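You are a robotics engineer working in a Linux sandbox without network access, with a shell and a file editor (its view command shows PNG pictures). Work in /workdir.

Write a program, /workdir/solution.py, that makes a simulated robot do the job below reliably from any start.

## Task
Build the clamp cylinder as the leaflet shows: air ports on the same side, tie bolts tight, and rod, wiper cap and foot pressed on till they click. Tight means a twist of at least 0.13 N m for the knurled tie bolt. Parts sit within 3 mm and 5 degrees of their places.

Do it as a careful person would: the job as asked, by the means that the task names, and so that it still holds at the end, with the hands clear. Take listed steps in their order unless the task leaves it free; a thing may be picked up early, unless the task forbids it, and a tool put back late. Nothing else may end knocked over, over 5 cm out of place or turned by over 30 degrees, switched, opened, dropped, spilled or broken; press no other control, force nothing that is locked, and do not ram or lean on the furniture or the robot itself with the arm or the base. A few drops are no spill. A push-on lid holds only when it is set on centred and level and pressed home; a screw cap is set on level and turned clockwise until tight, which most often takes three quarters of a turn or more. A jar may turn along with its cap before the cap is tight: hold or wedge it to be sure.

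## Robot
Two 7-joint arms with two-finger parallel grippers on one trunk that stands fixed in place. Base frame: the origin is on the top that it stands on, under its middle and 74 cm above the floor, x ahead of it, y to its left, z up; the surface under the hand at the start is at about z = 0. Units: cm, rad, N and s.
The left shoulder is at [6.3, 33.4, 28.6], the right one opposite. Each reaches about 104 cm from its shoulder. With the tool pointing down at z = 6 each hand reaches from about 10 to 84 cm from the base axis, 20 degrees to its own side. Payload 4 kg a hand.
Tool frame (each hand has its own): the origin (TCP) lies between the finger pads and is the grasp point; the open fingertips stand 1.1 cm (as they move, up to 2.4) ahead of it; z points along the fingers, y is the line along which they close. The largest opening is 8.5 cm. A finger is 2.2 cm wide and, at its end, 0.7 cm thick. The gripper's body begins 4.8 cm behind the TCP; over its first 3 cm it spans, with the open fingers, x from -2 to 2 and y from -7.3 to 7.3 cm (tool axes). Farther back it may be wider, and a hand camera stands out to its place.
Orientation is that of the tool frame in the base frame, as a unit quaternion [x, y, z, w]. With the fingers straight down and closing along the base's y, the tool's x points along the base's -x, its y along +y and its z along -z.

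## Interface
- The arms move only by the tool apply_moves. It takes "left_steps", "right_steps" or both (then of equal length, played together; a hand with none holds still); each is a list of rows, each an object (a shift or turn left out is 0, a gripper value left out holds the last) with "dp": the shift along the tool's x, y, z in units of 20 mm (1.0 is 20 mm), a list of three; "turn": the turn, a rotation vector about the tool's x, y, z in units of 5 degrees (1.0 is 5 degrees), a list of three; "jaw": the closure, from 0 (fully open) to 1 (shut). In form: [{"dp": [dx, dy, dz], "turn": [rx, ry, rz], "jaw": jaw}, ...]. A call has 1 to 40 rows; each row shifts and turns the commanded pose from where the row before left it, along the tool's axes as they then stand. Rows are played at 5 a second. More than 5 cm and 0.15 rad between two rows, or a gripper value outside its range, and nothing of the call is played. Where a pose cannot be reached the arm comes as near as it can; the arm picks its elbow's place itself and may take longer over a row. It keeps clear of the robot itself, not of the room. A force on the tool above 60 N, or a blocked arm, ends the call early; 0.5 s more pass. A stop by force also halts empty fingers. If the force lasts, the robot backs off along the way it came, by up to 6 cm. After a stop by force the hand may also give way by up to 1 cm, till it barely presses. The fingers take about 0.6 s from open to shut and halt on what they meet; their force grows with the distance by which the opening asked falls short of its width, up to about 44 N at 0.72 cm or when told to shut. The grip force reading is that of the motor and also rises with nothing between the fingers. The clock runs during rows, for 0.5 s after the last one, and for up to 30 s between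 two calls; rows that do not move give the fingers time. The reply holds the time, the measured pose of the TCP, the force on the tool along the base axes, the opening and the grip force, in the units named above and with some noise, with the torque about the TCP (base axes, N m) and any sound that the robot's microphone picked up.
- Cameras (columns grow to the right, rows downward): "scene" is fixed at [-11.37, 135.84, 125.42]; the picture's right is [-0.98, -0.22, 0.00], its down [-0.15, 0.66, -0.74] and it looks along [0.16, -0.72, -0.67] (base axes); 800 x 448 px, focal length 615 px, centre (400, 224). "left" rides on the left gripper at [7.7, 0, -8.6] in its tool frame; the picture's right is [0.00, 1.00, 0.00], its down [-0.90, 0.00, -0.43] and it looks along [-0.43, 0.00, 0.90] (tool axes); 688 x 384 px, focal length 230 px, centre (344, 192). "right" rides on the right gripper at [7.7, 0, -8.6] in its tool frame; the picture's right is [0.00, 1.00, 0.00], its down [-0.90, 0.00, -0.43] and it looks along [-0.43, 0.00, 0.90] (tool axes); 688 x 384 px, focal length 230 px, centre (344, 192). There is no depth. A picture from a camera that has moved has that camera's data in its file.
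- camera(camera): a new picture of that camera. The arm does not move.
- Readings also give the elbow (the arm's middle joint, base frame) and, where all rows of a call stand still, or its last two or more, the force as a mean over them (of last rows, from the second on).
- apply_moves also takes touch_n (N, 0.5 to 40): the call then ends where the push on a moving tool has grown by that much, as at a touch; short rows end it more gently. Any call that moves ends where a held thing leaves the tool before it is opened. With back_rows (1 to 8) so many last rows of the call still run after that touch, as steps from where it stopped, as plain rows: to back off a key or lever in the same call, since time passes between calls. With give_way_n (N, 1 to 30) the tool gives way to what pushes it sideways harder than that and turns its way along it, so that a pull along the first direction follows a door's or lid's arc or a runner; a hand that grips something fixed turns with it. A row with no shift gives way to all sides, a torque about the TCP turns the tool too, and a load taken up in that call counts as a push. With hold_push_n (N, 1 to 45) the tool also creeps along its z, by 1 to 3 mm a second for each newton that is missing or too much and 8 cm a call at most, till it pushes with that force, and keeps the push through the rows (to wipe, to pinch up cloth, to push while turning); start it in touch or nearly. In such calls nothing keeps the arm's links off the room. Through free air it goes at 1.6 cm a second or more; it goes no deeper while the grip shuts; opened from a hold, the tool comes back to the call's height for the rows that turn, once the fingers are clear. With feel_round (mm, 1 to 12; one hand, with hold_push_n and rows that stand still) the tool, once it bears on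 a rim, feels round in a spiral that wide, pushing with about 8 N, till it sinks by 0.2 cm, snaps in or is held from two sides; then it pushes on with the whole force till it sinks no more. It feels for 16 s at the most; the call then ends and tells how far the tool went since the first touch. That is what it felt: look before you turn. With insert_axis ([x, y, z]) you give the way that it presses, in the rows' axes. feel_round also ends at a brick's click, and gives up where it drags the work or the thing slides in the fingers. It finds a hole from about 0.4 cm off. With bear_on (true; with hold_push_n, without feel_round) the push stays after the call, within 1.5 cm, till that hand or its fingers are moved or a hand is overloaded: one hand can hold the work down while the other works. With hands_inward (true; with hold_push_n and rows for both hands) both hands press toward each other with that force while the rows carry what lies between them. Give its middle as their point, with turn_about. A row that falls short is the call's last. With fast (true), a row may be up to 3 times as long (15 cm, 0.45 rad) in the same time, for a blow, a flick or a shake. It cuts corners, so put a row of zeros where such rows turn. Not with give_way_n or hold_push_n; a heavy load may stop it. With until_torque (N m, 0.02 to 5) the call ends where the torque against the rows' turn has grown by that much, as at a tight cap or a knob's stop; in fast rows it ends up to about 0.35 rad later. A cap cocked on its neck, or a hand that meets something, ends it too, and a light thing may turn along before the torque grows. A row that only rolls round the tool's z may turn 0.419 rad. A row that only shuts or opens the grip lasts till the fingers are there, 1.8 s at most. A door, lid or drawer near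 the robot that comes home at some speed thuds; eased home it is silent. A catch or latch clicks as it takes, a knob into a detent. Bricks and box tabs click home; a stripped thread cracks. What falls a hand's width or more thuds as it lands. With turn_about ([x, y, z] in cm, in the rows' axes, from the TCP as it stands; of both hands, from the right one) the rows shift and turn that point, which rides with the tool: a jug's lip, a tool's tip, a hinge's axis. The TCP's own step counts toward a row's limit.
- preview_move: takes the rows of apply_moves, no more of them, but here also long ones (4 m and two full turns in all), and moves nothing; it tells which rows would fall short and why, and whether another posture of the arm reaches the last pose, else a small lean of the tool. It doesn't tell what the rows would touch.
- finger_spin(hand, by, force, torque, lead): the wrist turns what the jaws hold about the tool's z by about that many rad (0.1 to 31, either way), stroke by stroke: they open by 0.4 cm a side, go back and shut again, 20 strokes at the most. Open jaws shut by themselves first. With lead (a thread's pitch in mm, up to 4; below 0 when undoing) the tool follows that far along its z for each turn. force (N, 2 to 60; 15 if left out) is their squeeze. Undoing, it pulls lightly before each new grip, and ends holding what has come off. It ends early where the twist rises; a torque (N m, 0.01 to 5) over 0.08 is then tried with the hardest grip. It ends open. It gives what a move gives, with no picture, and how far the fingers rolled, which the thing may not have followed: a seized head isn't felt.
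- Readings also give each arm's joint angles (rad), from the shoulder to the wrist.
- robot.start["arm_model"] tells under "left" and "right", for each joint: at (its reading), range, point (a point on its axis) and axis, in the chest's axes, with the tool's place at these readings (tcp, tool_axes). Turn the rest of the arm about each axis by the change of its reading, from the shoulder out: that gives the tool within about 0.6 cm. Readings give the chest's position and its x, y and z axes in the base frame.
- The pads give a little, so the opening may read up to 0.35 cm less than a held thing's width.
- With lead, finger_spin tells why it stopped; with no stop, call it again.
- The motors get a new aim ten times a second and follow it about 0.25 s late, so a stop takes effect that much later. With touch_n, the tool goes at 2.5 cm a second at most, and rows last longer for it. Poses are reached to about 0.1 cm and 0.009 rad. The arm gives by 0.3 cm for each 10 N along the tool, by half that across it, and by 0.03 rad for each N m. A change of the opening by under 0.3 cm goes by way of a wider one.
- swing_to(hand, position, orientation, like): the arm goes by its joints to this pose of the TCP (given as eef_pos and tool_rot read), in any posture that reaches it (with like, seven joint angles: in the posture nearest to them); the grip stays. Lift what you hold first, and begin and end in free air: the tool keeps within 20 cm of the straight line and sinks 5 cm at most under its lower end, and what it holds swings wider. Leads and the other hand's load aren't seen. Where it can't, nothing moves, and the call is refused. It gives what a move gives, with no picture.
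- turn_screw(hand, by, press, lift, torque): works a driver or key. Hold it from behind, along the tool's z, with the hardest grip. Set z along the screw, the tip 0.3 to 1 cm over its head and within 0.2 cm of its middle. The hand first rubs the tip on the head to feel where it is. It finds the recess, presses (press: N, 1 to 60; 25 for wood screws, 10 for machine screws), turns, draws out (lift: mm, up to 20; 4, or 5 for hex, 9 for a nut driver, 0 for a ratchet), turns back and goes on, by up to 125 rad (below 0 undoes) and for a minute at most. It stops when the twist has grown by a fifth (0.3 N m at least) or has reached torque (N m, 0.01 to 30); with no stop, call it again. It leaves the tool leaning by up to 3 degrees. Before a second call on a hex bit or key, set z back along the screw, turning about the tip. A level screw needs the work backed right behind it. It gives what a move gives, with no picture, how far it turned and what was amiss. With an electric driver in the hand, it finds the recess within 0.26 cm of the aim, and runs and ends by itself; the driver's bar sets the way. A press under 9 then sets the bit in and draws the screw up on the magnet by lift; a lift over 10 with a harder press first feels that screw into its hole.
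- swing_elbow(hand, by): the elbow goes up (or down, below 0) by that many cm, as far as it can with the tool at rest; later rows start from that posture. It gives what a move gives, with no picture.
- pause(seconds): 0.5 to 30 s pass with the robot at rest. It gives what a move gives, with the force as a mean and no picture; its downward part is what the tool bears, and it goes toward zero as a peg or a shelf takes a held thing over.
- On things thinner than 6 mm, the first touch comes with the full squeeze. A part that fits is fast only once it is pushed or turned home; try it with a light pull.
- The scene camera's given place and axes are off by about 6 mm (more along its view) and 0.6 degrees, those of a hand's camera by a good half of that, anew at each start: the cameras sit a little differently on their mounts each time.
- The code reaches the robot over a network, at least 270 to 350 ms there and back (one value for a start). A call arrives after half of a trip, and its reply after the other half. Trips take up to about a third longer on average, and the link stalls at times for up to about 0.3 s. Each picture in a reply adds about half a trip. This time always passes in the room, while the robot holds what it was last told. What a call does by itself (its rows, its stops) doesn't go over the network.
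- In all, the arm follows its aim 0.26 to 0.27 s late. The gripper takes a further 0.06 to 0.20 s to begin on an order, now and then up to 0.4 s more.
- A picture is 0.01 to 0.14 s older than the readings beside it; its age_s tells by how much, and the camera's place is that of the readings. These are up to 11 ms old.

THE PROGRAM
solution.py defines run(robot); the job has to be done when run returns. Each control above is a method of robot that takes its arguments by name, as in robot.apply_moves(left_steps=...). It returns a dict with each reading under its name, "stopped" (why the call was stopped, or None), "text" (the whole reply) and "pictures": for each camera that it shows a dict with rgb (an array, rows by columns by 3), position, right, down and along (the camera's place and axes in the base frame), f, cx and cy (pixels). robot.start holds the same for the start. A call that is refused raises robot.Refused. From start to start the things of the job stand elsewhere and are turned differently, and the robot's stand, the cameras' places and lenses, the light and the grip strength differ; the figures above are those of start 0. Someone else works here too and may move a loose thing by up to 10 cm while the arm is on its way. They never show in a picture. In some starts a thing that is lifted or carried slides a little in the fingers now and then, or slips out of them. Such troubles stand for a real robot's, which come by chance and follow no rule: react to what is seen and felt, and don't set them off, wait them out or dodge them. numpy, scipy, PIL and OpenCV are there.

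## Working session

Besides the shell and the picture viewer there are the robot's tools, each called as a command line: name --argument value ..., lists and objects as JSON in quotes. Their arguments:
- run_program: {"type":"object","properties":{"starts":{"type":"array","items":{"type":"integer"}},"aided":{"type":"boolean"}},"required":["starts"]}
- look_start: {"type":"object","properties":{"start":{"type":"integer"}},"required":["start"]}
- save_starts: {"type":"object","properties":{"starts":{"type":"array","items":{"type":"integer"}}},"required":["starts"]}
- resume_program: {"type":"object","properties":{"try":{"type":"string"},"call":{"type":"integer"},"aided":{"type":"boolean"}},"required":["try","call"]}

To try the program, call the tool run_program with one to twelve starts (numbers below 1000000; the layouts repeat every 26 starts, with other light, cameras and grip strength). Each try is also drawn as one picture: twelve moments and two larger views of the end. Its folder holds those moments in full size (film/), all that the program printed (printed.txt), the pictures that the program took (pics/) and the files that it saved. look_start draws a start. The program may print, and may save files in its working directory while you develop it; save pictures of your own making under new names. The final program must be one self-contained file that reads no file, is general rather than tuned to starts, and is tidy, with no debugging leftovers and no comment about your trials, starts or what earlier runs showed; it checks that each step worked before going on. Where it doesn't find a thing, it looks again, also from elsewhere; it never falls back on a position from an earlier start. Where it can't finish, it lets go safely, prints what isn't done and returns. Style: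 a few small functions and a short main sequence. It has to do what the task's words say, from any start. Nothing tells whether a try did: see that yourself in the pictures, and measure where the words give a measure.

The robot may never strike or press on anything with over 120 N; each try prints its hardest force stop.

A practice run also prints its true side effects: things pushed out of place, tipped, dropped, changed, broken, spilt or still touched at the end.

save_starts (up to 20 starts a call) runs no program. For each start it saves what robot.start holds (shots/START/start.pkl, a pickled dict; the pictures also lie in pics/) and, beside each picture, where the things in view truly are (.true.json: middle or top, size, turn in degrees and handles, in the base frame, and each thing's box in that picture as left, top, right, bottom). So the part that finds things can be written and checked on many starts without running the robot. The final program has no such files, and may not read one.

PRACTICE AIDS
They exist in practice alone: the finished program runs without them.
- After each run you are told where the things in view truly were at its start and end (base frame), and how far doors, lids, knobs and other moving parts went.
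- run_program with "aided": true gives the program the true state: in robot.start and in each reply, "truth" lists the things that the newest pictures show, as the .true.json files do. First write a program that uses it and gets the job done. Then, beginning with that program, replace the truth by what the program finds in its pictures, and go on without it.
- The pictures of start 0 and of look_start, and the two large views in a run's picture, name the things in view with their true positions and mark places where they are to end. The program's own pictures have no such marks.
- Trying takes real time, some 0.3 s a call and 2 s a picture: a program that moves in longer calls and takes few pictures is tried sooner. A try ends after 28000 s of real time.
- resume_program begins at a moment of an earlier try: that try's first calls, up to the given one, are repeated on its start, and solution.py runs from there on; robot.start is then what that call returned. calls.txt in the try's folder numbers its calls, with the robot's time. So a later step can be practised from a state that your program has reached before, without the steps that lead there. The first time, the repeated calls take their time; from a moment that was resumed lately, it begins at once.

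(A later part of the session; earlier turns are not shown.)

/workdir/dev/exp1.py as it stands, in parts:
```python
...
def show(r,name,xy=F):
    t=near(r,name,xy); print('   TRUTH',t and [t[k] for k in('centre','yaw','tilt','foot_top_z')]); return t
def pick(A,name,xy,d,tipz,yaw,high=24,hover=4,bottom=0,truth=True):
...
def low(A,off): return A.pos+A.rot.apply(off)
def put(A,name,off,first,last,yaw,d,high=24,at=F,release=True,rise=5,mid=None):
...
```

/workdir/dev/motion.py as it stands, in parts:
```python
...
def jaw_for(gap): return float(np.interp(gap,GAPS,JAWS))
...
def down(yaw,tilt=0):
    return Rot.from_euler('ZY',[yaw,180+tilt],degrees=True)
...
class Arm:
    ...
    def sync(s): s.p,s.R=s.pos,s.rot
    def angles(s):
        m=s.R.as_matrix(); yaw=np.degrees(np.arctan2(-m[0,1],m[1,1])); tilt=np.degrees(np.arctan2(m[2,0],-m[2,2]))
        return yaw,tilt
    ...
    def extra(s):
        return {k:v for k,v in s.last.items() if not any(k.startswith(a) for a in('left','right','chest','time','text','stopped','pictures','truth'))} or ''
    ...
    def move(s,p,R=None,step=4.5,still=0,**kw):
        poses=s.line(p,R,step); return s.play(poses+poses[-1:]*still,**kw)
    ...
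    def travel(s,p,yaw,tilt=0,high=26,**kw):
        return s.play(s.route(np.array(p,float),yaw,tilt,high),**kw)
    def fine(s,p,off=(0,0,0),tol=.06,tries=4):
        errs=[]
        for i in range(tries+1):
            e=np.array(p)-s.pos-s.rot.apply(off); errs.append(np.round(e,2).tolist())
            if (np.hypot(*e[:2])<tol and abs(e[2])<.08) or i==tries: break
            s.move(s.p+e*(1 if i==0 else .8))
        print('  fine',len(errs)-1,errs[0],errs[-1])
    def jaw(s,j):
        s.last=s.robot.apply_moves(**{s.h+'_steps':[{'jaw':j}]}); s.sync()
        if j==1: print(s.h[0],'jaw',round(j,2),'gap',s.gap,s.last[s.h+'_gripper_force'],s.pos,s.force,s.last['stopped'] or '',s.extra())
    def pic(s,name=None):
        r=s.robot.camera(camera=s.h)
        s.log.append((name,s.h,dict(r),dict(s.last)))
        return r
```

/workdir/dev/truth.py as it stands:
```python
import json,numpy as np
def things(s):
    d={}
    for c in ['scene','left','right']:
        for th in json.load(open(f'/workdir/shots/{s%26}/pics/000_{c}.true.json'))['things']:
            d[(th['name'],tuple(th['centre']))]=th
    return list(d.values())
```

View /workdir/start0/pics/000_scene.png

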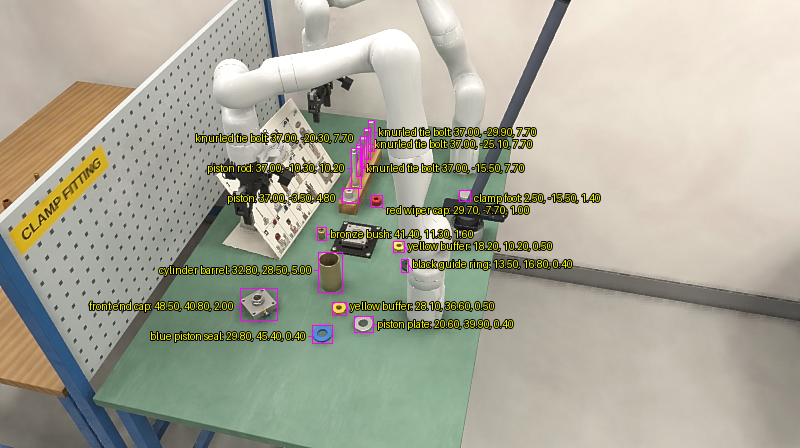

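```bash
cd /workdir && cat runs/008_start16/printed.txt | tail -70; tail -8 runs/008_start42/calls.txt; tail -25 runs/008_start42/printed.txt
```

```text
  press 40 20.65 [-2.5 -1.5 41.8] 
   TRUTH [[31.0, -10.0, 13.1], -90.0, 0, [5.5, 20.7]]
== pick yellow buffer 167.9
  fine 3 [-0.05, 0.26, 0.08] [-0.04, -0.04, 0.03]
l jaw 1.0 gap 3.53 27.1 [53.77 22.01  2.41] [-0.3 -0.1  0.4]  
  fine 2 [0.11, -0.28, -0.87] [0.01, -0.01, 0.01]
   TRUTH [[31.0, -10.0, 3.1], -168.0, 0, [2.6, 3.6]]
l [31.01 -9.88 16.71] err [ 0.13 -0.22  4.98] F [-0.6 -0.1  0. ] gap 3.53 t 255.2 stopped in row 10 (left hand): the force on the tool changed by as much as was asked; the  
  bottom at [ 31.12 -10.21  19.28] [-0.6 -0.1  0. ]
l [ 31.14 -10.1   21.69] err [-0.1   0.07 -5.81] F [-0.5  0.3  1. ] gap 3.53 t 260.9 stopped in row 10 (left hand): it sank and bears again, or is held from two sides; the com {'the left tool went since the first touch': [-0.07, 0.1, -5.75]}
['stopped in row 10 (left hand): it sank and bears again, or is held from two sides; the commanded pose is now the measured one']
  felt to [ 31.01 -10.13  13.47] [-0.5  0.3  1. ]
  bottom at [ 31.03 -10.16  14.3 ] [ 0.   0.  -0.3]
   TRUTH [[31.0, -10.0, 3.1], -168.0, 0, [2.6, 3.6]]
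== pick cylinder barrel 234.3
  fine 1 [0.06, -0.01, -0.26] [-0.02, -0.09, 0.03]
r jaw 1.0 gap 5.56 26.6 [14.06 11.04 10.66] [ 0.8 -0.5  0.7]  
  fine 1 [-0.01, -0.19, -0.76] [-0.04, -0.03, 0.05]
   TRUTH [[31.1, -10.0, 26.2], -32.0, 0, [21.2, 31.2]]
  bottom at [ 31.15 -10.09   8.17] [ 0.1  0.7 -1.8]
  fine 1 [-0.15, 0.09, 0.33] [-0.01, 0.02, -0.03]
   TRUTH [[31.1, -10.0, 13.5], -32.0, 0, [8.5, 18.5]]
  bottom at [ 31.06 -10.     5.9 ] [ 0.7 -0.5 -1.4]
   TRUTH [[31.0, -10.0, 7.6], -36.0, 0, [2.6, 12.6]]
== pick front end cap 270.3
  fine 1 [0.21, 0.08, -0.19] [-0.02, -0.02, 0.01]
l jaw 1.0 gap 3.36 26.8 [36.6  29.6   4.93] [ 0.4 -0.6  0.2]  
  fine 3 [0.08, -0.03, -0.5] [-0.03, -0.0, -0.07]
   TRUTH [[30.5, -9.8, 23.2], -91.0, 0, [21.2, 25.2]]
  bottom at [ 31.05 -10.11  13.57] [ 0.2 -0.5 -3.1]
  fine 3 [-0.05, 0.11, -0.07] [0.02, 0.01, 0.06]
   TRUTH [[30.5, -9.8, 15.4], -91.0, 0, [13.4, 17.4]]
l [ 30.96 -10.02  16.93] err [-0.14 -0.09  0.2 ] F [-0.1 -0.6 -0.8] gap 3.36 t 333.7 stopped in row 6 (left hand): the force on the tool changed by as much as was asked; the c 
  bottom at [ 30.84 -10.1   12.2 ] [-0.1 -0.6 -0.8]
   TRUTH [[30.3, -9.9, 14.2], -92.0, 0, [12.2, 16.1]]
== pick bronze bush 304.5
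  fine 4 [0.08, 0.03, -0.21] [-0.03, -0.02, -0.04]
r jaw 1.0 gap 2.52 27.2 [24.64  5.02  5.  ] [0.9 1.1 0.3]  
  fine 2 [0.14, -0.12, -0.7] [0.02, 0.02, 0.02]
   TRUTH [[31.0, -10.0, 22.8], 76.0, 0, [21.2, 24.4]]
  bottom at [ 31.   -10.08  16.89] [0.2 0.3 0.4]
  fine 2 [0.0, 0.08, 0.11] [0.05, -0.01, 0.03]
   TRUTH [[30.9, -10.0, 18.6], 76.0, 0, [17.0, 20.2]]
r [30.98 -9.99 18.4 ] err [ 0.05 -0.07  0.3 ] F [-0.3  0.3  1. ] gap 2.52 t 369.3 stopped in row 15 (right hand): the force on the tool changed by as much as was asked; the 
  bottom at [ 30.99 -10.06  13.7 ] [-0.3  0.3  1. ]
   TRUTH [[31.0, -10.1, 15.3], 76.0, 0, [13.7, 16.9]]
== pick knurled tie bolt 371.9
  fine 1 [0.02, -0.13, -0.18] [0.0, 0.09, -0.0]
r jaw 1.0 gap 1.8 27.0 [ 36.99 -35.58  16.31] [ 0.4 -0.2  0.2]  
  fine 4 [0.12, 0.13, -0.81] [-0.03, 0.02, -0.01]
   TRUTH [[33.9, -12.8, 22.8], 180.0, 1, [15.1, 30.5]]
  bottom at [ 33.8  -12.83   3.09] [-0.2 -0.2 -0.6]
  fine 1 [-0.05, 0.08, 0.11] [0.04, 0.01, -0.02]
   TRUTH [[33.7, -12.8, 10.9], 180.0, 0, [3.2, 18.6]]
r [ 33.64 -12.73  16.81] err [ 0.07 -0.08  1.9 ] F [-0.1 -0.8  1.2] gap 1.8 t 400.7 stopped in row 5 (right hand): the force on the tool changed by as much as was asked; the  
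  bottom at [ 33.74 -12.81   2.4 ] [-0.1 -0.8  1.2]
r [ 33.71 -12.81  18.71] err [-0.09  0.02 -0.18] F [-1.3 -1.7  9.6] gap 1.8 t 418.2  {'the right tool went since the first touch': [-0.07, 0.04, -0.16]}
[]
  felt to [ 33.78 -12.79   2.22] [-1.3 -1.7  9.6]
r [ 33.62 -12.79  16.81] err [ 0.   -0.01  1.71] F [-1.1 -0.8  0.7] gap 1.8 t 419.6 stopped in row 3 (right hand): the force on the tool changed by as much as was asked; the  
  bottom at [ 33.75 -12.8    2.21] [-1.1 -0.8  0.7]
[ 33.71 -12.72  18.49] (np.float64(93.40286709988561), np.float64(0.24531256486662004)) 426.8 None
['fingers rolled: 1.501\nstrokes: 2']
   TRUTH [[33.8, -12.8, 10.1], 94.0, 0, [2.4, 17.8]]
[ 33.71 -12.66  20.44] (np.float64(-125.89828065523452), np.float64(0.4058643390958591)) 457.5 the force on the tool changed by as much as was asked; the commanded pose is now the measured one
['stopped: the force on the tool changed by as much as was asked; the commanded pose is now the measured one\nfingers rolled: 0.698\nstrokes: 1']
   TRUTH [[33.8, -12.8, 10.1], 56.0, 0, [2.4, 17.8]]
[ 32.83 -10.61  20.19] (np.float64(-125.89933126445287), np.float64(0.6619722646616268)) 482.6 the grip shut on nothing
['fingers rolled: 3.142\nstrokes: 2\nstopped: the grip shut on nothing']
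   TRUTH [[33.8, -12.8, 10.1], 55.0, 0, [2.4, 17.8]]
179 351.1 s apply_moves
180 352.4 s apply_moves
181 360.0 s finger_spin
182 360.4 s camera
183 399.1 s finger_spin
184 399.5 s camera
185 456.4 s finger_spin
186 456.8 s camera
   TRUTH [[31.0, -9.9, 15.3], 79.0, 0, [13.7, 16.9]]
== pick knurled tie bolt 308.1
  fine 1 [-0.03, -0.1, -0.15] [-0.03, 0.06, -0.03]
r jaw 1.0 gap 1.79 43.0 [ 37.02 -35.55  16.34] [ 0.6 -0.1  0. ]  
  fine 1 [0.18, 0.12, -0.68] [0.01, -0.03, 0.06]
   TRUTH [[33.8, -12.7, 22.8], -179.0, 0, [15.1, 30.5]]
  bottom at [ 33.75 -12.78   3.34] [ 0.2 -0.3 -0.8]
  fine 1 [-0.0, 0.03, -0.14] [-0.0, 0.03, -0.03]
   TRUTH [[33.8, -12.8, 10.9], -179.0, 0, [3.2, 18.6]]
r [ 33.76 -12.74  16.84] err [ 0.02 -0.03  1.91] F [ 1.  -2.3  0.6] gap 1.79 t 333.6 stopped in row 5 (right hand): the force on the tool changed by as much as was asked; the  
  bottom at [ 33.77 -12.78   2.41] [ 1.  -2.3  0.6]
r [ 33.78 -12.77  18.75] err [ 0.23  0.01 -0.07] F [-2.9 -0.9  7. ] gap 1.79 t 351.1  {'the right tool went since the first touch': [0.19, 0.0, -0.07]}
[]
  felt to [ 34.   -12.77   2.34] [-2.9 -0.9  7. ]
r [ 34.01 -12.76  16.84] err [-0.07  0.    1.84] F [-1.9 -0.1  0.3] gap 1.79 t 352.4 stopped in row 3 (right hand): the force on the tool changed by as much as was asked; the  
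  bottom at [ 33.9  -12.77   2.34] [-1.9 -0.1  0.3]
[ 34.02 -12.75  18.66] (np.float64(93.24073808141047), np.float64(0.323902764373042)) 360.0 None
['fingers rolled: 1.501\nstrokes: 2']
   TRUTH [[33.8, -12.8, 10.1], 95.0, 0, [2.4, 17.8]]
[ 33.75 -12.95  19.21] (np.float64(82.61989379013164), np.float64(-0.07566064925570179)) 399.1 None
['fingers rolled: 6.004\nstrokes: 3']
   TRUTH [[33.8, -12.8, 10.0], 112.0, 0, [2.3, 17.7]]
[ 33.77 -12.78  19.05] (np.float64(114.65268071901538), np.float64(-0.6330995482226326)) 456.4 None
['fingers rolled: 12.008\nstrokes: 5']
   TRUTH [[33.8, -12.8, 9.8], 144.0, 0, [2.1, 17.5]]
```

```bash
cd /workdir && python3 -c "
import sys; sys.path.insert(0,'dev')
from truth import things
for t in things(16): print(t['name'],t['centre'],t.get('size'),t['yaw'])
"; cat > dev/exp2.py <<'EOF'
def strokes(A,n,roll,squeeze,step=4.79,**kw):
    k=int(np.ceil(roll/5/step)); t=roll/5/k
    one=[{'jaw':jaw_for(1.8-squeeze)}]+[{'turn':[0,0,t]}]*k+[{'jaw':jaw_for(2.5)}]+[{'turn':[0,0,-t]}]*k
    t0=A.last['time']
    A.last=A.robot.apply_moves(**{A.h+'_steps':one*n},**kw); A.sync()
    print('strokes',round(A.last['time']-t0,1),A.pos,np.round(A.angles(),1),A.force,A.last[A.h+'_moment'],A.gap,A.last[A.h+'_gripper_force'],A.last['stopped'],A.extra())
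def job(robot,L,R):
    at=F+[2.75,-2.75]; A=R
    A.jaw(jaw_for(2.6)); 
    print(A.last['right_joint angles'])
    A.move([*at,17.8-.9+2.42],down(135+48)); A.fine([*at,17.8-.9+2.42]); show(A.pic('b'),'knurled tie bolt',at)
    for i in range(12):
        strokes(A,3,95,.35,until_torque=.08); 
        t=show(A.pic('b'),'knurled tie bolt',at)
        if A.last['stopped']: break
        A.fine([*at,t['foot_top_z'][1]-.9+2.42],tol=.1,tries=1)
    print(A.last['text'])
EOF
python3 - <<'EOF'
a=open('/workdir/dev/motion.py').read(); b=open('/workdir/dev/exp1.py').read().split('def job')[0]; c=open('/workdir/dev/exp2.py').read()
open('/workdir/solution.py','w').write(a+b+c)
EOF
```

```text
yellow buffer [43.3, -7.6, 0.5] [3.6, 3.6, 1.0] -174.0
yellow buffer [53.8, 21.9, 0.5] [3.6, 3.6, 1.0] 79.0
piston [37.0, -23.5, 4.8] [4.9, 4.9, 4.8] -90.0
blue piston seal [15.7, -11.0, 0.4] [5.0, 5.0, 0.8] 29.0
black guide ring [35.7, 14.7, 0.4] [4.8, 4.8, 0.8] -96.0
piston plate [11.5, 22.4, 0.4] [4.9, 4.9, 0.8] -95.0
cylinder barrel [14.0, 11.0, 5.0] [5.6, 5.6, 10.0] -32.0
front end cap [36.6, 29.6, 2.0] [7.0, 8.2, 3.9] 73.0
bronze bush [24.6, 5.0, 1.6] [2.6, 2.6, 3.2] 80.0
dust boot [21.5, -23.0, 1.0] [2.7, 2.7, 2.0] 175.0
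piston rod [37.0, -30.3, 10.2] [3.0, 3.0, 15.3] -90.0
red wiper cap [29.1, -21.7, 1.0] [3.4, 3.4, 1.9] 141.0
clamp foot [35.5, -58.8, 1.4] [4.2, 4.2, 2.7] 121.0
knurled tie bolt [37.0, -35.5, 7.7] [1.8, 1.8, 15.4] -90.0
knurled tie bolt [37.0, -40.3, 7.7] [1.8, 1.8, 15.4] -90.0
knurled tie bolt [37.0, -45.1, 7.7] [1.8, 1.8, 15.4] -90.0
```

resume_program --try "008_start16" --call 219 --aided true

```text
start 16: the program ran to its end; ended at 535 s after 37 calls; force stops 0; side effects: none; picture: runs/009_start16/film.png
truly, at the start (base frame, cm): yellow buffer middle [43.3, -7.6, 0.5], turned -174.0 degrees; yellow buffer middle [53.8, 21.9, 0.5], turned 79.0 degrees; piston middle [37.0, -23.5, 4.8], turned -90.0 degrees; blue piston seal middle [15.7, -11.0, 0.4], turned 29.0 degrees; black guide ring middle [35.7, 14.7, 0.4], turned -96.0 degrees; piston plate middle [11.5, 22.4, 0.4], turned -95.0 degrees; cylinder barrel middle [14.0, 11.0, 5.0], turned -32.0 degrees; front end cap middle [36.6, 29.6, 2.0], turned 73.0 degrees; bronze bush middle [24.6, 5.0, 1.6], turned 80.0 degrees; dust boot middle [21.5, -23.0, 1.0], turned 175.0 degrees; piston rod middle [37.0, -30.3, 10.2], turned -90.0 degrees; red wiper cap middle [29.1, -21.7, 1.0], turned 141.0 degrees; clamp foot middle [35.5, -58.8, 1.4], turned 121.0 degrees; knurled tie bolt middle [37.0, -35.5, 7.7], turned -90.0 degrees; knurled tie bolt middle [37.0, -40.3, 7.7], turned -90.0 degrees; knurled tie bolt middle [37.0, -45.1, 7.7], turned -90.0 degrees
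truly, at the end (base frame, cm): yellow buffer middle [31.0, -10.0, 3.1], turned -174.0 degrees; yellow buffer middle [53.8, 21.9, 0.5], turned 79.0 degrees; piston middle [31.0, -10.1, 4.4], turned -90.0 degrees; blue piston seal middle [31.1, -10.1, 4.8], turned 28.0 degrees; black guide ring middle [31.2, -10.0, 6.7], turned -96.0 degrees; piston plate middle [11.4, 21.5, 0.4], turned -101.0 degrees; cylinder barrel middle [12.5, 9.4, 5.0], turned -30.0 degrees; front end cap middle [36.6, 29.6, 2.0], turned 73.0 degrees; bronze bush middle [24.6, 5.0, 1.6], turned 80.0 degrees; dust boot middle [21.5, -23.0, 1.0], turned 175.0 degrees; piston rod middle [37.0, -30.3, 10.2], turned -90.0 degrees; red wiper cap middle [29.1, -21.7, 1.0], turned 141.0 degrees; clamp foot middle [35.5, -58.8, 1.4], turned 121.0 degrees; knurled tie bolt middle [37.0, -35.5, 7.7], turned -90.0 degrees; knurled tie bolt middle [37.0, -40.3, 7.7], turned -90.0 degrees; knurled tie bolt middle [37.0, -45.1, 7.7], turned -90.0 degrees
.0, 15.4]]
  fine 0 [0.0, -0.07, -0.01] [0.0, -0.07, -0.01]
strokes 11.8 [ 33.77 -12.6   17.01] [-177.3    0.2] [-0.5 -0.6 -0.1] [0.01, -0.01, -0.03] 2.51 0.1 None 
   TRUTH [[37.0, -35.5, 7.7], -90.0, 0, [0.0, 15.4]]
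  fine 1 [-0.02, -0.15, -0.09] [0.02, -0.01, 0.02]
strokes 10.9 [ 33.74 -12.86  16.92] [-1.771e+02  1.000e-01] [-0.2  0.6  0.3] [-0.03, -0.02, 0.04] 2.51 0.1 None 
   TRUTH [[37.0, -35.5, 7.7], -90.0, 0, [0.0, 15.4]]
  fine 1 [0.01, 0.11, 0.0] [0.16, 0.03, 0.12]
strokes 10.9 [ 33.65 -12.78  16.86] [-177.1    0.5] [0.1 0.3 0.1] [0.02, -0.01, 0.01] 2.51 0.0 None 
   TRUTH [[37.0, -35.5, 7.7], -90.0, 0, [0.0, 15.4]]
  fine 1 [0.1, 0.03, 0.06] [0.04, -0.04, -0.02]
strokes 10.9 [ 33.92 -12.73  17.  ] [-177.    0.] [-0.4 -0.8 -0.9] [0.01, 0.0, 0.01] 2.51 0.1 None 
   TRUTH [[37.0, -35.5, 7.7], -90.0, 0, [0.0, 15.4]]
  fine 1 [-0.17, -0.02, -0.08] [0.06, 0.02, 0.12]
strokes 10.8 [ 33.62 -12.78  16.8 ] [-1.774e+02  1.000e-01] [ 0.2 -0.3 -0.6] [-0.02, 0.03, -0.03] 2.51 0.0 None 
   TRUTH [[37.0, -35.5, 7.7], -90.0, 0, [0.0, 15.4]]
  fine 1 [0.13, 0.03, 0.12] [0.06, -0.02, -0.01]
strokes 10.7 [ 33.8  -12.77  16.96] [-176.9    0.3] [-0.3  0.1  0.3] [-0.03, 0.01, 0.01] 2.51 0.0 None 
   TRUTH [[37.0, -35.5, 7.7], -90.0, 0, [0.0, 15.4]]
  fine 0 [-0.05, 0.02, -0.04] [-0.05, 0.02, -0.04]
strokes 11.3 [ 33.78 -12.7   16.98] [-1.77e+02  1.00e-01] [ 0.  -0.1  0.2] [-0.01, 0.02, -0.03] 2.51 0.0 None 
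   TRUTH [[37.0, -35.5, 7.7], -90.0, 0, [0.0, 15.4]]
  fine 0 [-0.03, -0.05, -0.06] [-0.03, -0.05, -0.06]
strokes 11.1 [ 33.83 -12.69  16.95] [-176.8    0.2] [ 0.1  0.1 -0.6] [0.01, 0.0, -0.01] 2.51 0.1 None 
   TRUTH [[37.0, -35.5, 7.7], -90.0, 0, [0.0, 15.4]]
  fine 0 [-0.08, -0.06, -0.03] [-0.08, -0.06, -0.03]
time: 533.9
left_eef_pos: [38.98, 29.34, 46.95]
left_tool_rot: [1.0, 0.022, 0.005, 0.0]
left_force: [0.2, -0.6, 0.5]
left_moment: [-0.04, -0.01, -0.01]
left_finger_gap: 4.2
left_gripper_force: 0.2
left_joint angles: [0.141, 0.054, 0.037, 1.283, 0.0, 1.794, -0.148]
left_elbow: [8.21, 33.45, 70.77]
right_eef_pos: [33.83, -12.69, 16.95]
right_tool_rot: [1.0, 0.028, 0.002, -0.003]
right_force: [0.1, 0.1, -0.6]
right_moment: [0.01, 0.0, -0.01]
right_finger_gap: 2.51
right_gripper_force: 0.1
right_joint angles: [-0.288, 0.833, -1.534, 2.019, 0.897, 1.243, -1.55]
right_elbow: [35.14, -42.85, 57.56]
right joints allow a turn about the tool's z of: [2.269, -5.061]
chest position: [-0.01, -0.01, 28.6]
chest axes: [[1.0, 0.0, 0.0], [0.0, 1.0, 0.0], [0.0, 0.0, 1.0]]
```

```bash
cd /workdir
cat > dev/exp2.py <<'EOF'
def rep(A,tag,t0):
    print(tag,round(A.last['time']-t0,1),A.pos,round(A.angles()[0],1),A.force,'Mz',A.last[A.h+'_moment'][2],A.gap,A.last[A.h+'_gripper_force'],(A.last['stopped'] or '')[:70],A.extra())
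def raw(A,rows,tag,**kw):
    t0=A.last['time']; A.last=A.robot.apply_moves(**{A.h+'_steps':rows},**kw); A.sync(); rep(A,tag,t0)
def strokes(A,n,roll,squeeze,step=4.79,**kw):
    k=int(np.ceil(roll/5/step)); t=roll/5/k
    one=[{'jaw':jaw_for(1.8-squeeze)}]+[{'turn':[0,0,t]}]*k+[{'jaw':jaw_for(2.5)}]+[{'turn':[0,0,-t]}]*k
    raw(A,one*n,'strokes',**kw)
def job(robot,L,R):
    L.travel([36,45,30],-130,high=34)
    put(R,'cylinder barrel',pick(R,'cylinder barrel',(14,11),5.6,8.7,180,high=28),3.2,2.4,180,5.6,high=24,rise=5)
    R.travel([30,-40,30],180,high=30)
    off=pick(L,'front end cap',(36.6,29.6),3.0,2.6,-130,high=28)
    put(L,'front end cap',off,13.0,12.0,67,3.0,high=24,rise=9)
    L.travel([36,40,30],120,high=30)
    A=R
    for i,(d,yc,sq) in enumerate((((2.75,-2.75),135,.35),((-2.75,2.75),135,.72))):
        at=F+d
        off=pick(R,'knurled tie bolt',(37,-35.5-4.8*i),1.8,14.5,-90,high=26)
        R.travel([37,-35.5-4.8*i,36],-90,high=36)
        R.travel(np.array([*at,15.8])-down(yc+48).apply(off),yc+48,high=36); R.fine([*at,15.1],off)
        A.move(A.p+[0,0,3.2-low(A,off)[2]],step=.6,touch_n=4); print('  bottom at',low(A,off).round(2),A.force)
        A.fine([*at,3.0],off)
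        A.move(A.p+[0,0,-2],step=.25,touch_n=3); print('  bottom at',low(A,off).round(2),A.force)
        t=show(A.pic('b'),'knurled tie bolt',at)
        for k in range(12):
            strokes(A,3,95,sq,until_torque=.08); 
            t=show(A.pic('b'),'knurled tie bolt',at)
            if A.last['stopped']: break
            A.move([*at,t['foot_top_z'][1]-.9+2.42],down(yc+48))
        raw(A,[{}]*5,'still')
        A.jaw(jaw_for(2.5)); A.move([*at,t['foot_top_z'][1]-.9+2.42],down(yc+48),still=5); rep(A,'open',0); A.jaw(1.0); raw(A,[{}]*5,'still')
        for k in range(8 if i==0 else 14):
            raw(A,[{'turn':[0,0,.6 if k<8 else 1.6]}]+[{}]*4,'nudge')
        t=show(A.pic('b'),'knurled tie bolt',at)
        A.jaw(jaw_for(2.5)); A.move(A.p+[0,0,7])
    print(A.last['text'][-300:])
EOF
cat > dev/mk.py <<'EOF'
import sys
a=open('/workdir/dev/motion.py').read(); b=open('/workdir/dev/exp1.py').read().split('def job')[0]; c=open(sys.argv[1]).read()
open('/workdir/solution.py','w').write(a+b+c)
EOF
python3 dev/mk.py dev/exp2.py
```

```text
(no output)
```

run_program --starts '[16,42]' --aided true

```text
start 16: the program ran to its end; ended at 353 s after 137 calls; force stops 0; side effects: none; picture: runs/010_start16/film.png
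truly, at the start (base frame, cm): yellow buffer middle [43.3, -7.6, 0.5], turned -174.0 degrees; yellow buffer middle [53.8, 21.9, 0.5], turned 79.0 degrees; piston middle [37.0, -23.5, 4.8], turned -90.0 degrees; blue piston seal middle [15.7, -11.0, 0.4], turned 29.0 degrees; black guide ring middle [35.7, 14.7, 0.4], turned -96.0 degrees; piston plate middle [11.5, 22.4, 0.4], turned -95.0 degrees; cylinder barrel middle [14.0, 11.0, 5.0], turned -32.0 degrees; front end cap middle [36.6, 29.6, 2.0], turned 73.0 degrees; bronze bush middle [24.6, 5.0, 1.6], turned 80.0 degrees; dust boot middle [21.5, -23.0, 1.0], turned 175.0 degrees; piston rod middle [37.0, -30.3, 10.2], turned -90.0 degrees; red wiper cap middle [29.1, -21.7, 1.0], turned 141.0 degrees; clamp foot middle [35.5, -58.8, 1.4], turned 121.0 degrees; knurled tie bolt middle [37.0, -35.5, 7.7], turned -90.0 degrees; knurled tie bolt middle [37.0, -40.3, 7.7], turned -90.0 degrees; knurled tie bolt middle [37.0, -45.1, 7.7], turned -90.0 degrees
truly, at the end (base frame, cm): yellow buffer middle [43.3, -7.6, 0.5], turned -174.0 degrees; yellow buffer middle [53.8, 21.9, 0.5], turned 79.0 degrees; piston middle [37.0, -23.5, 4.8], turned -90.0 degrees; blue piston seal middle [15.7, -11.0, 0.4], turned 29.0 degrees; black guide ring middle [35.7, 14.7, 0.4], turned -96.0 degrees; piston plate middle [11.5, 22.4, 0.4], turned -95.0 degrees; cylinder barrel middle [31.0, -10.0, 7.6], turned -33.0 degrees; front end cap middle [30.4, -10.0, 14.3], turned -91.0 degrees; bronze bush middle [24.6, 5.0, 1.6], turned 80.0 degrees; dust boot middle [21.5, -23.0, 1.0], turned 175.0 degrees; piston rod middle [37.0, -30.3, 10.2], turned -90.0 degrees; red wiper cap middle [29.1, -21.7, 1.0], turned 141.0 degrees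; clamp foot middle [35.5, -58.8, 1.4], turned 121.0 degrees; knurled tie bolt middle [33.8, -12.8, 9.5], turned 39.0 degrees; knurled tie bolt middle [28.2, -7.2, 9.8], turned 178.0 degrees; knurled tie bolt middle [37.0, -45.1, 7.7], turned -90.0 degrees
.82] err [-0.08  0.01  1.46] F [ 0.  -1.6  1. ] gap 1.78 t 258.1 stopped in row 4 (right hand): the force on the tool changed by as much as was asked; the  
  bottom at [28.14 -7.27  2.43] [ 0.  -1.6  1. ]
   TRUTH [[28.2, -7.1, 10.1], -177.0, 0, [2.4, 17.8]]
strokes 12.5 [28.18 -7.01 19.26] -176.6 [ 0.3  0.6 -0.4] Mz 0.01 2.59 0.1  
   TRUTH [[28.2, -7.2, 10.0], -92.0, 0, [2.3, 17.7]]
strokes 11.7 [28.15 -7.26 19.26] -176.8 [-0.8 -0.6  0.5] Mz 0.04 2.59 0.1  
   TRUTH [[28.2, -7.2, 9.9], -10.0, 0, [2.2, 17.6]]
strokes 13.3 [28.34 -7.34 19.13] -177.2 [-0.6 -0.3  0.7] Mz 0.03 2.59 0.1  
   TRUTH [[28.2, -7.2, 9.9], 75.0, 0, [2.2, 17.6]]
strokes 12.8 [28.27 -7.17 19.09] 173.1 [0.  0.  0.6] Mz -0.05 1.74 26.7 stopped in row 23 (right hand): the torque grew by the amount asked; t 
   TRUTH [[28.2, -7.2, 9.8], -111.0, 0, [2.1, 17.5]]
still 2.4 [28.27 -7.17 19.09] 173.1 [-0.9 -0.3 -0.2] Mz -0.01 1.74 26.3  
open 319.4 [28.21 -7.3  19.07] -177.0 [0.6 1.3 0.7] Mz -0.01 2.58 0.1  
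r jaw 1.0 gap 1.82 26.8 [28.21 -7.26 19.08] [0.4 1.2 0.1]  
still 1.9 [28.21 -7.27 19.08] -177.0 [-0.1  2.7  1.2] Mz 0.05 1.82 26.9  
nudge 1.9 [28.21 -7.26 19.1 ] -179.9 [-0.9  1.8  2.7] Mz 0.01 1.82 26.9  
nudge 1.9 [28.17 -7.3  19.11] 176.8 [ 1.7  2.4 -0.3] Mz 0.02 1.82 26.7  
nudge 1.9 [28.22 -7.25 19.09] 174.0 [ 0.1  1.9 -0.5] Mz 0.01 1.82 26.4  
nudge 1.9 [28.22 -7.22 19.08] 171.1 [-1.   0.4  2.6] Mz 0.03 1.82 26.4  
nudge 2.0 [28.27 -7.25 19.03] 168.2 [-0.4  1.3  0. ] Mz 0.01 1.82 27.0  
nudge 1.9 [28.28 -7.25 19.03] 164.9 [-1.5  2.5  0. ] Mz 0.03 1.82 27.0  
nudge 1.8 [28.28 -7.22 19.02] 162.1 [-0.6  1.   2.9] Mz 0.04 1.82 26.6  
nudge 1.9 [28.28 -7.22 19.02] 159.1 [-0.5  0.9  2.7] Mz 0.05 1.82 26.2  
nudge 1.9 [28.3  -7.22 19.02] 150.8 [-1.1  2.   0.8] Mz -0.02 1.82 27.3  
nudge 1.9 [28.29 -7.22 19.01] 143.2 [-2.   2.2  3.4] Mz 0.03 1.82 26.8  
nudge 1.9 [28.29 -7.23 19.01] 135.0 [-0.9  1.2  1.9] Mz 0.04 1.82 26.6  
nudge 1.9 [28.28 -7.23 19.01] 127.0 [-0.7  0.6  0.3] Mz -0.04 1.82 26.5  
nudge 2.0 [28.27 -7.22 19.01] 119.0 [ 0.2 -0.1  0.1] Mz -0.01 1.82 26.4  
nudge 1.8 [28.27 -7.22 19.  ] 110.9 [-0.4  0.7 -0.1] Mz 0.03 1.82 26.9  
   TRUTH [[28.2, -7.2, 9.8], 178.0, 0, [2.1, 17.5]]
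.59
right_gripper_force: 0.1
right_joint angles: [1.274, 0.129, 0.475, 1.887, -0.07, 1.138, -1.977]
right_elbow: [8.33, -27.67, 70.43]
right joints allow a turn about the tool's z of: [1.047, -5.061]
chest position: [-0.01, -0.01, 28.6]
chest axes: [[1.0, 0.0, 0.0], [0.0, 1.0, 0.0], [0.0, 0.0, 1.0]]

start 42: the program ran to its end; ended at 95 s after 44 calls; force stops 1, the hardest at 83 N; side effects: none; picture: runs/010_start42/film.png
truly, at the start (base frame, cm): yellow buffer middle [43.3, -7.6, 0.5], turned -174.0 degrees; yellow buffer middle [53.8, 21.9, 0.5], turned 79.0 degrees; piston middle [37.0, -23.5, 4.8], turned -90.0 degrees; blue piston seal middle [15.7, -11.0, 0.4], turned 29.0 degrees; black guide ring middle [35.7, 14.7, 0.4], turned -96.0 degrees; piston plate middle [11.5, 22.4, 0.4], turned -95.0 degrees; cylinder barrel middle [14.0, 11.0, 5.0], turned -32.0 degrees; front end cap middle [36.6, 29.6, 2.0], turned 73.0 degrees; bronze bush middle [24.6, 4.9, 1.6], turned 80.0 degrees; dust boot middle [21.5, -23.0, 1.0], turned 175.0 degrees; piston rod middle [37.0, -30.3, 10.2], turned -90.0 degrees; red wiper cap middle [29.1, -21.8, 1.0], turned 141.0 degrees; clamp foot middle [35.5, -58.8, 1.4], turned 121.0 degrees; knurled tie bolt middle [37.0, -35.5, 7.7], turned -90.0 degrees; knurled tie bolt middle [37.0, -40.3, 7.7], turned -90.0 degrees; knurled tie bolt middle [37.0, -45.1, 7.7], turned -90.0 degrees
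truly, at the end (base frame, cm): yellow buffer middle [43.3, -7.6, 0.5], turned -174.0 degrees; yellow buffer middle [53.8, 21.9, 0.5], turned 79.0 degrees; piston middle [37.0, -23.5, 4.8], turned -90.0 degrees; blue piston seal middle [15.7, -11.0, 0.4], turned 29.0 degrees; black guide ring middle [35.7, 14.7, 0.4], turned -96.0 degrees; piston plate middle [11.5, 22.4, 0.4], turned -95.0 degrees; cylinder barrel middle [31.0, -10.0, 7.6], turned -34.0 degrees; front end cap middle [30.3, -9.9, 14.2], turned -102.0 degrees; bronze bush middle [24.6, 4.9, 1.6], turned 80.0 degrees; dust boot middle [21.5, -23.0, 1.0], turned 175.0 degrees; piston rod middle [37.0, -30.3, 10.2], turned -90.0 degrees; red wiper cap middle [29.1, -21.8, 1.0], turned 141.0 degrees; knurled tie bolt middle [33.7, -19.2, 1.7], turned -166.0 degrees; knurled tie bolt middle [37.0, -40.3, 7.7], turned -90.0 degrees; knurled tie bolt middle [37.0, -45.1, 7.7], turned -90.0 degrees; rear end cap middle [30.4, -10.0, 1.9], turned -90.0 degrees
== pick cylinder barrel 0.0
  fine 2 [0.03, 0.1, -0.05] [-0.04, 0.01, 0.01]
r jaw 1.0 gap 5.57 42.6 [14.06 11.07 10.67] [ 0.4 -0.4 -0.5]  
  fine 1 [0.16, -0.03, -0.71] [0.02, -0.0, 0.0]
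   TRUTH [[31.0, -10.0, 8.7], -32.0, 0, [3.7, 13.8]]
r [ 31.   -10.02  13.07] err [0.05 0.   0.19] F [-0.5  0.8  0.3] gap 5.57 t 26.4 stopped in row 6 (right hand): the force on the tool changed by as much as was asked; the  
  bottom at [ 31.05 -10.     2.59] [-0.5  0.8  0.3]
   TRUTH [[31.0, -10.0, 7.6], -32.0, 0, [2.6, 12.6]]
== pick front end cap 7.0
  fine 1 [-0.07, -0.06, -0.18] [-0.02, 0.0, 0.03]
l jaw 1.0 gap 3.36 42.7 [36.63 29.6   4.91] [ 0.6 -0.2  0.8]  
  fine 1 [-0.0, 0.13, -0.64] [0.04, -0.01, -0.0]
   TRUTH [[30.4, -9.8, 15.5], -91.0, 0, [13.5, 17.4]]
l [ 30.94 -10.01  16.91] err [-0.02  0.08  0.58] F [ 0.6 -0.1 -2.3] gap 3.36 t 51.4 stopped in row 7 (left hand): the force on the tool changed by as much as was asked; the c 
  bottom at [30.94 -9.91 12.58] [ 0.6 -0.1 -2.3]
   TRUTH [[30.5, -10.0, 14.2], -94.0, 0, [12.2, 16.1]]
== pick knurled tie bolt 33.5
  fine 0 [-0.03, -0.02, -0.07] [-0.03, -0.02, -0.07]
r jaw 1.0 gap 1.78 42.5 [ 36.99 -35.48  17.01] [0.7 0.8 0.4]  
  fine 2 [0.07, -0.14, -0.73] [-0.02, -0.02, 0.01]
r [ 33.71 -12.77  20.21] err [ 0.05  0.02 11.2 ] F [0.  1.1 0.1] gap 1.78 t 75.4 stopped in row 3 (right hand): the force on the tool changed by as much as was asked; the  
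  bottom at [ 33.82 -12.71  14.4 ] [0.  1.1 0.1]
  fine 2 [-0.07, -0.04, -11.4] [0.01, 0.01, 0.02]
r [ 33.64 -12.76  17.99] err [0.1  0.04 0.93] F [1.6 1.  0. ] gap 1.78 t 80.2 stopped in row 7 (right hand): the force on the tool changed by as much as was asked; the  
  bottom at [ 33.84 -12.72   1.91] [1.6 1.  0. ]
   TRUTH [[35.4, -13.0, 9.8], -178.0, 13, [2.1, 17.6]]
strokes 12.1 [ 33.71 -12.75  18.94] -176.9 [ 0.5 -0.2 -0.2] Mz -0.03 2.53 0.1  {'heard': 'thud'}
   TRUTH [[33.7, -19.2, 1.7], -166.0, 96, [-0.2, 3.5]]
r [ 33.75 -12.75   5.02] err [ 0.73  0.16 11.73] F [-0.4  0.3  3.9] gap 2.53 t 94.5 stopped in row 3 (right hand): the force on the tool passed its limit at 83 N (the reading {'stops so far': '1, the hardest at 83 N'}
ABORT stopped in row 3 (right hand): the force on the tool passed its limit at 83 N (the readings are from after the stop); the commanded pose is now the measured one
```

```bash
cd /workdir; for s in 16 42; do echo; grep -v fine runs/010_start$s/printed.txt | cut -c1-190; done
```

```text
== pick cylinder barrel 0.0
r jaw 1.0 gap 5.56 26.8 [14.05 11.08 10.65] [-0.8  0.4  0.8]  
   TRUTH [[31.0, -10.0, 8.8], -32.0, 0, [3.7, 13.8]]
  bottom at [ 31.03 -10.08   2.62] [ 0.  -0.1 -1. ]
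   TRUTH [[31.0, -10.1, 7.6], -32.0, 0, [2.6, 12.6]]
== pick front end cap 7.2
l jaw 1.0 gap 3.34 26.9 [36.62 29.5   5.  ] [-0.3  0.5  0.2]  
   TRUTH [[30.5, -9.8, 15.5], -91.0, 0, [13.5, 17.5]]
l [31.08 -9.93 17.  ] err [-0.13 -0.14  0.43] F [ 0.2 -0.2 -1.6] gap 3.34 t 51.2 stopped in row 7 (left hand): the force on the tool changed by as much as was asked; the c 
  bottom at [ 30.92 -10.12  12.43] [ 0.2 -0.2 -1.6]
   TRUTH [[30.4, -9.9, 14.4], -92.0, 4, [12.1, 16.7]]
== pick knurled tie bolt 33.1
r jaw 1.0 gap 1.81 27.0 [ 37.06 -35.46  16.84] [ 0.1 -0.4 -0.2]  
r [ 33.83 -12.82  20.04] err [-0.15  0.1  11.1 ] F [ 0.2 -0.1  0. ] gap 1.81 t 79.0 stopped in row 3 (right hand): the force on the tool changed by as much as was asked; the  
  bottom at [ 33.58 -12.66  14.3 ] [ 0.2 -0.1  0. ]
r [ 33.92 -12.82  17.87] err [ 0.   -0.02  1.38] F [ 1.3 -1.1 -0.9] gap 1.81 t 85.5 stopped in row 4 (right hand): the force on the tool changed by as much as was asked; the  
  bottom at [ 33.82 -12.74   2.41] [ 1.3 -1.1 -0.9]
   TRUTH [[33.9, -12.8, 10.1], -177.0, 0, [2.4, 17.8]]
strokes 12.3 [ 33.9  -12.77  19.24] -176.7 [-0.2  0.2  0.2] Mz 0.0 2.5 0.0  
   TRUTH [[33.8, -12.8, 10.0], -88.0, 0, [2.3, 17.7]]
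strokes 12.3 [ 33.7  -12.76  19.24] -177.1 [-0.6 -0.4 -0.2] Mz 0.0 2.5 0.0  
   TRUTH [[33.8, -12.8, 9.9], 1.0, 0, [2.2, 17.6]]
strokes 11.8 [ 33.93 -12.81  19.09] -176.8 [-0.5  0.  -0.8] Mz 0.0 2.5 0.1  
   TRUTH [[33.8, -12.8, 9.9], 93.0, 0, [2.2, 17.6]]
strokes 12.6 [ 33.73 -12.72  19.21] -177.4 [-0.6 -0.4 -0.5] Mz -0.01 2.5 0.0  
   TRUTH [[33.8, -12.8, 9.8], 174.0, 0, [2.1, 17.5]]
strokes 12.4 [ 33.72 -12.78  18.93] -176.8 [ 0.5  0.2 -0.1] Mz 0.01 2.5 0.0  
   TRUTH [[33.8, -12.8, 9.7], -100.0, 0, [2.0, 17.4]]
strokes 12.2 [ 33.73 -12.65  18.95] -177.1 [ 0.9 -0.4 -0.1] Mz -0.02 2.5 0.0  
   TRUTH [[33.8, -12.8, 9.6], -9.0, 0, [1.9, 17.3]]
strokes 12.1 [ 33.77 -12.81  18.83] -176.9 [-0.2  0.5 -0.2] Mz 0.0 2.5 0.1  
   TRUTH [[33.8, -12.8, 9.6], 82.0, 0, [1.9, 17.3]]
strokes 11.9 [ 33.79 -12.77  18.84] -177.1 [-0.1 -0.6  0. ] Mz 0.04 2.5 0.1  
   TRUTH [[33.8, -12.8, 9.5], 170.0, 0, [1.8, 17.2]]
strokes 5.7 [ 33.65 -12.78  18.66] 162.3 [-0.5 -0.7  0. ] Mz -0.03 1.76 10.7 stopped in row 13 (right hand): the torque grew by the amount asked; t 
   TRUTH [[33.8, -12.8, 9.5], 63.0, 0, [1.8, 17.2]]
still 2.5 [ 33.65 -12.78  18.66] 162.3 [-1.1  0.9  0.8] Mz -0.01 1.76 10.1  
open 208.2 [ 33.74 -12.85  18.7 ] -176.9 [ 0.4 -0.1  0.2] Mz -0.03 2.53 0.0  
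r jaw 1.0 gap 1.77 26.7 [ 33.74 -12.84  18.7 ] [-0.3  1.4  0.8]  
still 1.8 [ 33.74 -12.84  18.7 ] -176.9 [-0.1 -0.3 -0.7] Mz 0.0 1.77 26.5  
nudge 1.9 [ 33.78 -12.79  18.7 ] -179.8 [-1.  -1.8  0.3] Mz 0.0 1.77 26.6  
nudge 1.9 [ 33.78 -12.8   18.69] 177.4 [ 0.6 -1.2 -0.3] Mz 0.02 1.77 26.4  
nudge 1.9 [ 33.8  -12.8   18.69] 174.4 [-0.5 -1.1  0.5] Mz -0.02 1.77 26.6  
nudge 1.9 [ 33.83 -12.78  18.7 ] 171.5 [-1.8 -1.8  0.7] Mz 0.02 1.77 26.4  
nudge 1.9 [ 33.8  -12.8   18.69] 168.2 [-0.5 -1.   0.4] Mz -0.01 1.77 27.2  
nudge 1.9 [ 33.8  -12.79  18.69] 165.5 [ 0.1  0.2 -0.3] Mz 0.03 1.77 27.0  
nudge 1.9 [ 33.77 -12.75  18.7 ] 162.5 [ 2.1 -1.7  0.5] Mz 0.03 1.77 26.9  
nudge 1.8 [ 33.79 -12.66  18.7 ] 159.5 [ 0.4 -1.4 -0.4] Mz 0.03 1.77 26.7  
   TRUTH [[33.8, -12.7, 9.5], 39.0, 0, [1.8, 17.2]]
== pick knurled tie bolt 229.9
r jaw 1.0 gap 1.78 26.6 [ 37.03 -40.34  16.85] [ 0.2 -0.6  0. ]  
  bottom at [28.24 -7.52  3.11] [-1.   0.1 -0.7]
r [28.2  -7.07 17.82] err [-0.08  0.01  1.46] F [ 0.  -1.6  1. ] gap 1.78 t 258.1 stopped in row 4 (right hand): the force on the tool changed by as much as was asked; the  
  bottom at [28.14 -7.27  2.43] [ 0.  -1.6  1. ]
   TRUTH [[28.2, -7.1, 10.1], -177.0, 0, [2.4, 17.8]]
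strokes 12.5 [28.18 -7.01 19.26] -176.6 [ 0.3  0.6 -0.4] Mz 0.01 2.59 0.1  
   TRUTH [[28.2, -7.2, 10.0], -92.0, 0, [2.3, 17.7]]
strokes 11.7 [28.15 -7.26 19.26] -176.8 [-0.8 -0.6  0.5] Mz 0.04 2.59 0.1  
   TRUTH [[28.2, -7.2, 9.9], -10.0, 0, [2.2, 17.6]]
strokes 13.3 [28.34 -7.34 19.13] -177.2 [-0.6 -0.3  0.7] Mz 0.03 2.59 0.1  
   TRUTH [[28.2, -7.2, 9.9], 75.0, 0, [2.2, 17.6]]
strokes 12.8 [28.27 -7.17 19.09] 173.1 [0.  0.  0.6] Mz -0.05 1.74 26.7 stopped in row 23 (right hand): the torque grew by the amount asked; t 
   TRUTH [[28.2, -7.2, 9.8], -111.0, 0, [2.1, 17.5]]
still 2.4 [28.27 -7.17 19.09] 173.1 [-0.9 -0.3 -0.2] Mz -0.01 1.74 26.3  
open 319.4 [28.21 -7.3  19.07] -177.0 [0.6 1.3 0.7] Mz -0.01 2.58 0.1  
r jaw 1.0 gap 1.82 26.8 [28.21 -7.26 19.08] [0.4 1.2 0.1]  
still 1.9 [28.21 -7.27 19.08] -177.0 [-0.1  2.7  1.2] Mz 0.05 1.82 26.9  
nudge 1.9 [28.21 -7.26 19.1 ] -179.9 [-0.9  1.8  2.7] Mz 0.01 1.82 26.9  
nudge 1.9 [28.17 -7.3  19.11] 176.8 [ 1.7  2.4 -0.3] Mz 0.02 1.82 26.7  
nudge 1.9 [28.22 -7.25 19.09] 174.0 [ 0.1  1.9 -0.5] Mz 0.01 1.82 26.4  
nudge 1.9 [28.22 -7.22 19.08] 171.1 [-1.   0.4  2.6] Mz 0.03 1.82 26.4  
nudge 2.0 [28.27 -7.25 19.03] 168.2 [-0.4  1.3  0. ] Mz 0.01 1.82 27.0  
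nudge 1.9 [28.28 -7.25 19.03] 164.9 [-1.5  2.5  0. ] Mz 0.03 1.82 27.0  
nudge 1.8 [28.28 -7.22 19.02] 162.1 [-0.6  1.   2.9] Mz 0.04 1.82 26.6  
nudge 1.9 [28.28 -7.22 19.02] 159.1 [-0.5  0.9  2.7] Mz 0.05 1.82 26.2  
nudge 1.9 [28.3  -7.22 19.02] 150.8 [-1.1  2.   0.8] Mz -0.02 1.82 27.3  
nudge 1.9 [28.29 -7.22 19.01] 143.2 [-2.   2.2  3.4] Mz 0.03 1.82 26.8  
nudge 1.9 [28.29 -7.23 19.01] 135.0 [-0.9  1.2  1.9] Mz 0.04 1.82 26.6  
nudge 1.9 [28.28 -7.23 19.01] 127.0 [-0.7  0.6  0.3] Mz -0.04 1.82 26.5  
nudge 2.0 [28.27 -7.22 19.01] 119.0 [ 0.2 -0.1  0.1] Mz -0.01 1.82 26.4  
nudge 1.8 [28.27 -7.22 19.  ] 110.9 [-0.4  0.7 -0.1] Mz 0.03 1.82 26.9  
   TRUTH [[28.2, -7.2, 9.8], 178.0, 0, [2.1, 17.5]]
.59
right_gripper_force: 0.1
right_joint angles: [1.274, 0.129, 0.475, 1.887, -0.07, 1.138, -1.977]
right_elbow: [8.33, -27.67, 70.43]
right joints allow a turn about the tool's z of: [1.047, -5.061]
chest position: [-0.01, -0.01, 28.6]
chest axes: [[1.0, 0.0, 0.0], [0.0, 1.0, 0.0], [0.0, 0.0, 1.0]]

== pick cylinder barrel 0.0
r jaw 1.0 gap 5.57 42.6 [14.06 11.07 10.67] [ 0.4 -0.4 -0.5]  
   TRUTH [[31.0, -10.0, 8.7], -32.0, 0, [3.7, 13.8]]
r [ 31.   -10.02  13.07] err [0.05 0.   0.19] F [-0.5  0.8  0.3] gap 5.57 t 26.4 stopped in row 6 (right hand): the force on the tool changed by as much as was asked; the  
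  bottom at [ 31.05 -10.     2.59] [-0.5  0.8  0.3]
   TRUTH [[31.0, -10.0, 7.6], -32.0, 0, [2.6, 12.6]]
== pick front end cap 7.0
l jaw 1.0 gap 3.36 42.7 [36.63 29.6   4.91] [ 0.6 -0.2  0.8]  
   TRUTH [[30.4, -9.8, 15.5], -91.0, 0, [13.5, 17.4]]
l [ 30.94 -10.01  16.91] err [-0.02  0.08  0.58] F [ 0.6 -0.1 -2.3] gap 3.36 t 51.4 stopped in row 7 (left hand): the force on the tool changed by as much as was asked; the c 
  bottom at [30.94 -9.91 12.58] [ 0.6 -0.1 -2.3]
   TRUTH [[30.5, -10.0, 14.2], -94.0, 0, [12.2, 16.1]]
== pick knurled tie bolt 33.5
r jaw 1.0 gap 1.78 42.5 [ 36.99 -35.48  17.01] [0.7 0.8 0.4]  
r [ 33.71 -12.77  20.21] err [ 0.05  0.02 11.2 ] F [0.  1.1 0.1] gap 1.78 t 75.4 stopped in row 3 (right hand): the force on the tool changed by as much as was asked; the  
  bottom at [ 33.82 -12.71  14.4 ] [0.  1.1 0.1]
r [ 33.64 -12.76  17.99] err [0.1  0.04 0.93] F [1.6 1.  0. ] gap 1.78 t 80.2 stopped in row 7 (right hand): the force on the tool changed by as much as was asked; the  
  bottom at [ 33.84 -12.72   1.91] [1.6 1.  0. ]
   TRUTH [[35.4, -13.0, 9.8], -178.0, 13, [2.1, 17.6]]
strokes 12.1 [ 33.71 -12.75  18.94] -176.9 [ 0.5 -0.2 -0.2] Mz -0.03 2.53 0.1  {'heard': 'thud'}
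   TRUTH [[33.7, -19.2, 1.7], -166.0, 96, [-0.2, 3.5]]
r [ 33.75 -12.75   5.02] err [ 0.73  0.16 11.73] F [-0.4  0.3  3.9] gap 2.53 t 94.5 stopped in row 3 (right hand): the force on the tool passed its limit at 83 N (the reading {'stops so far'
ABORT stopped in row 3 (right hand): the force on the tool passed its limit at 83 N (the readings are from after the stop); the commanded pose is now the measured one
```

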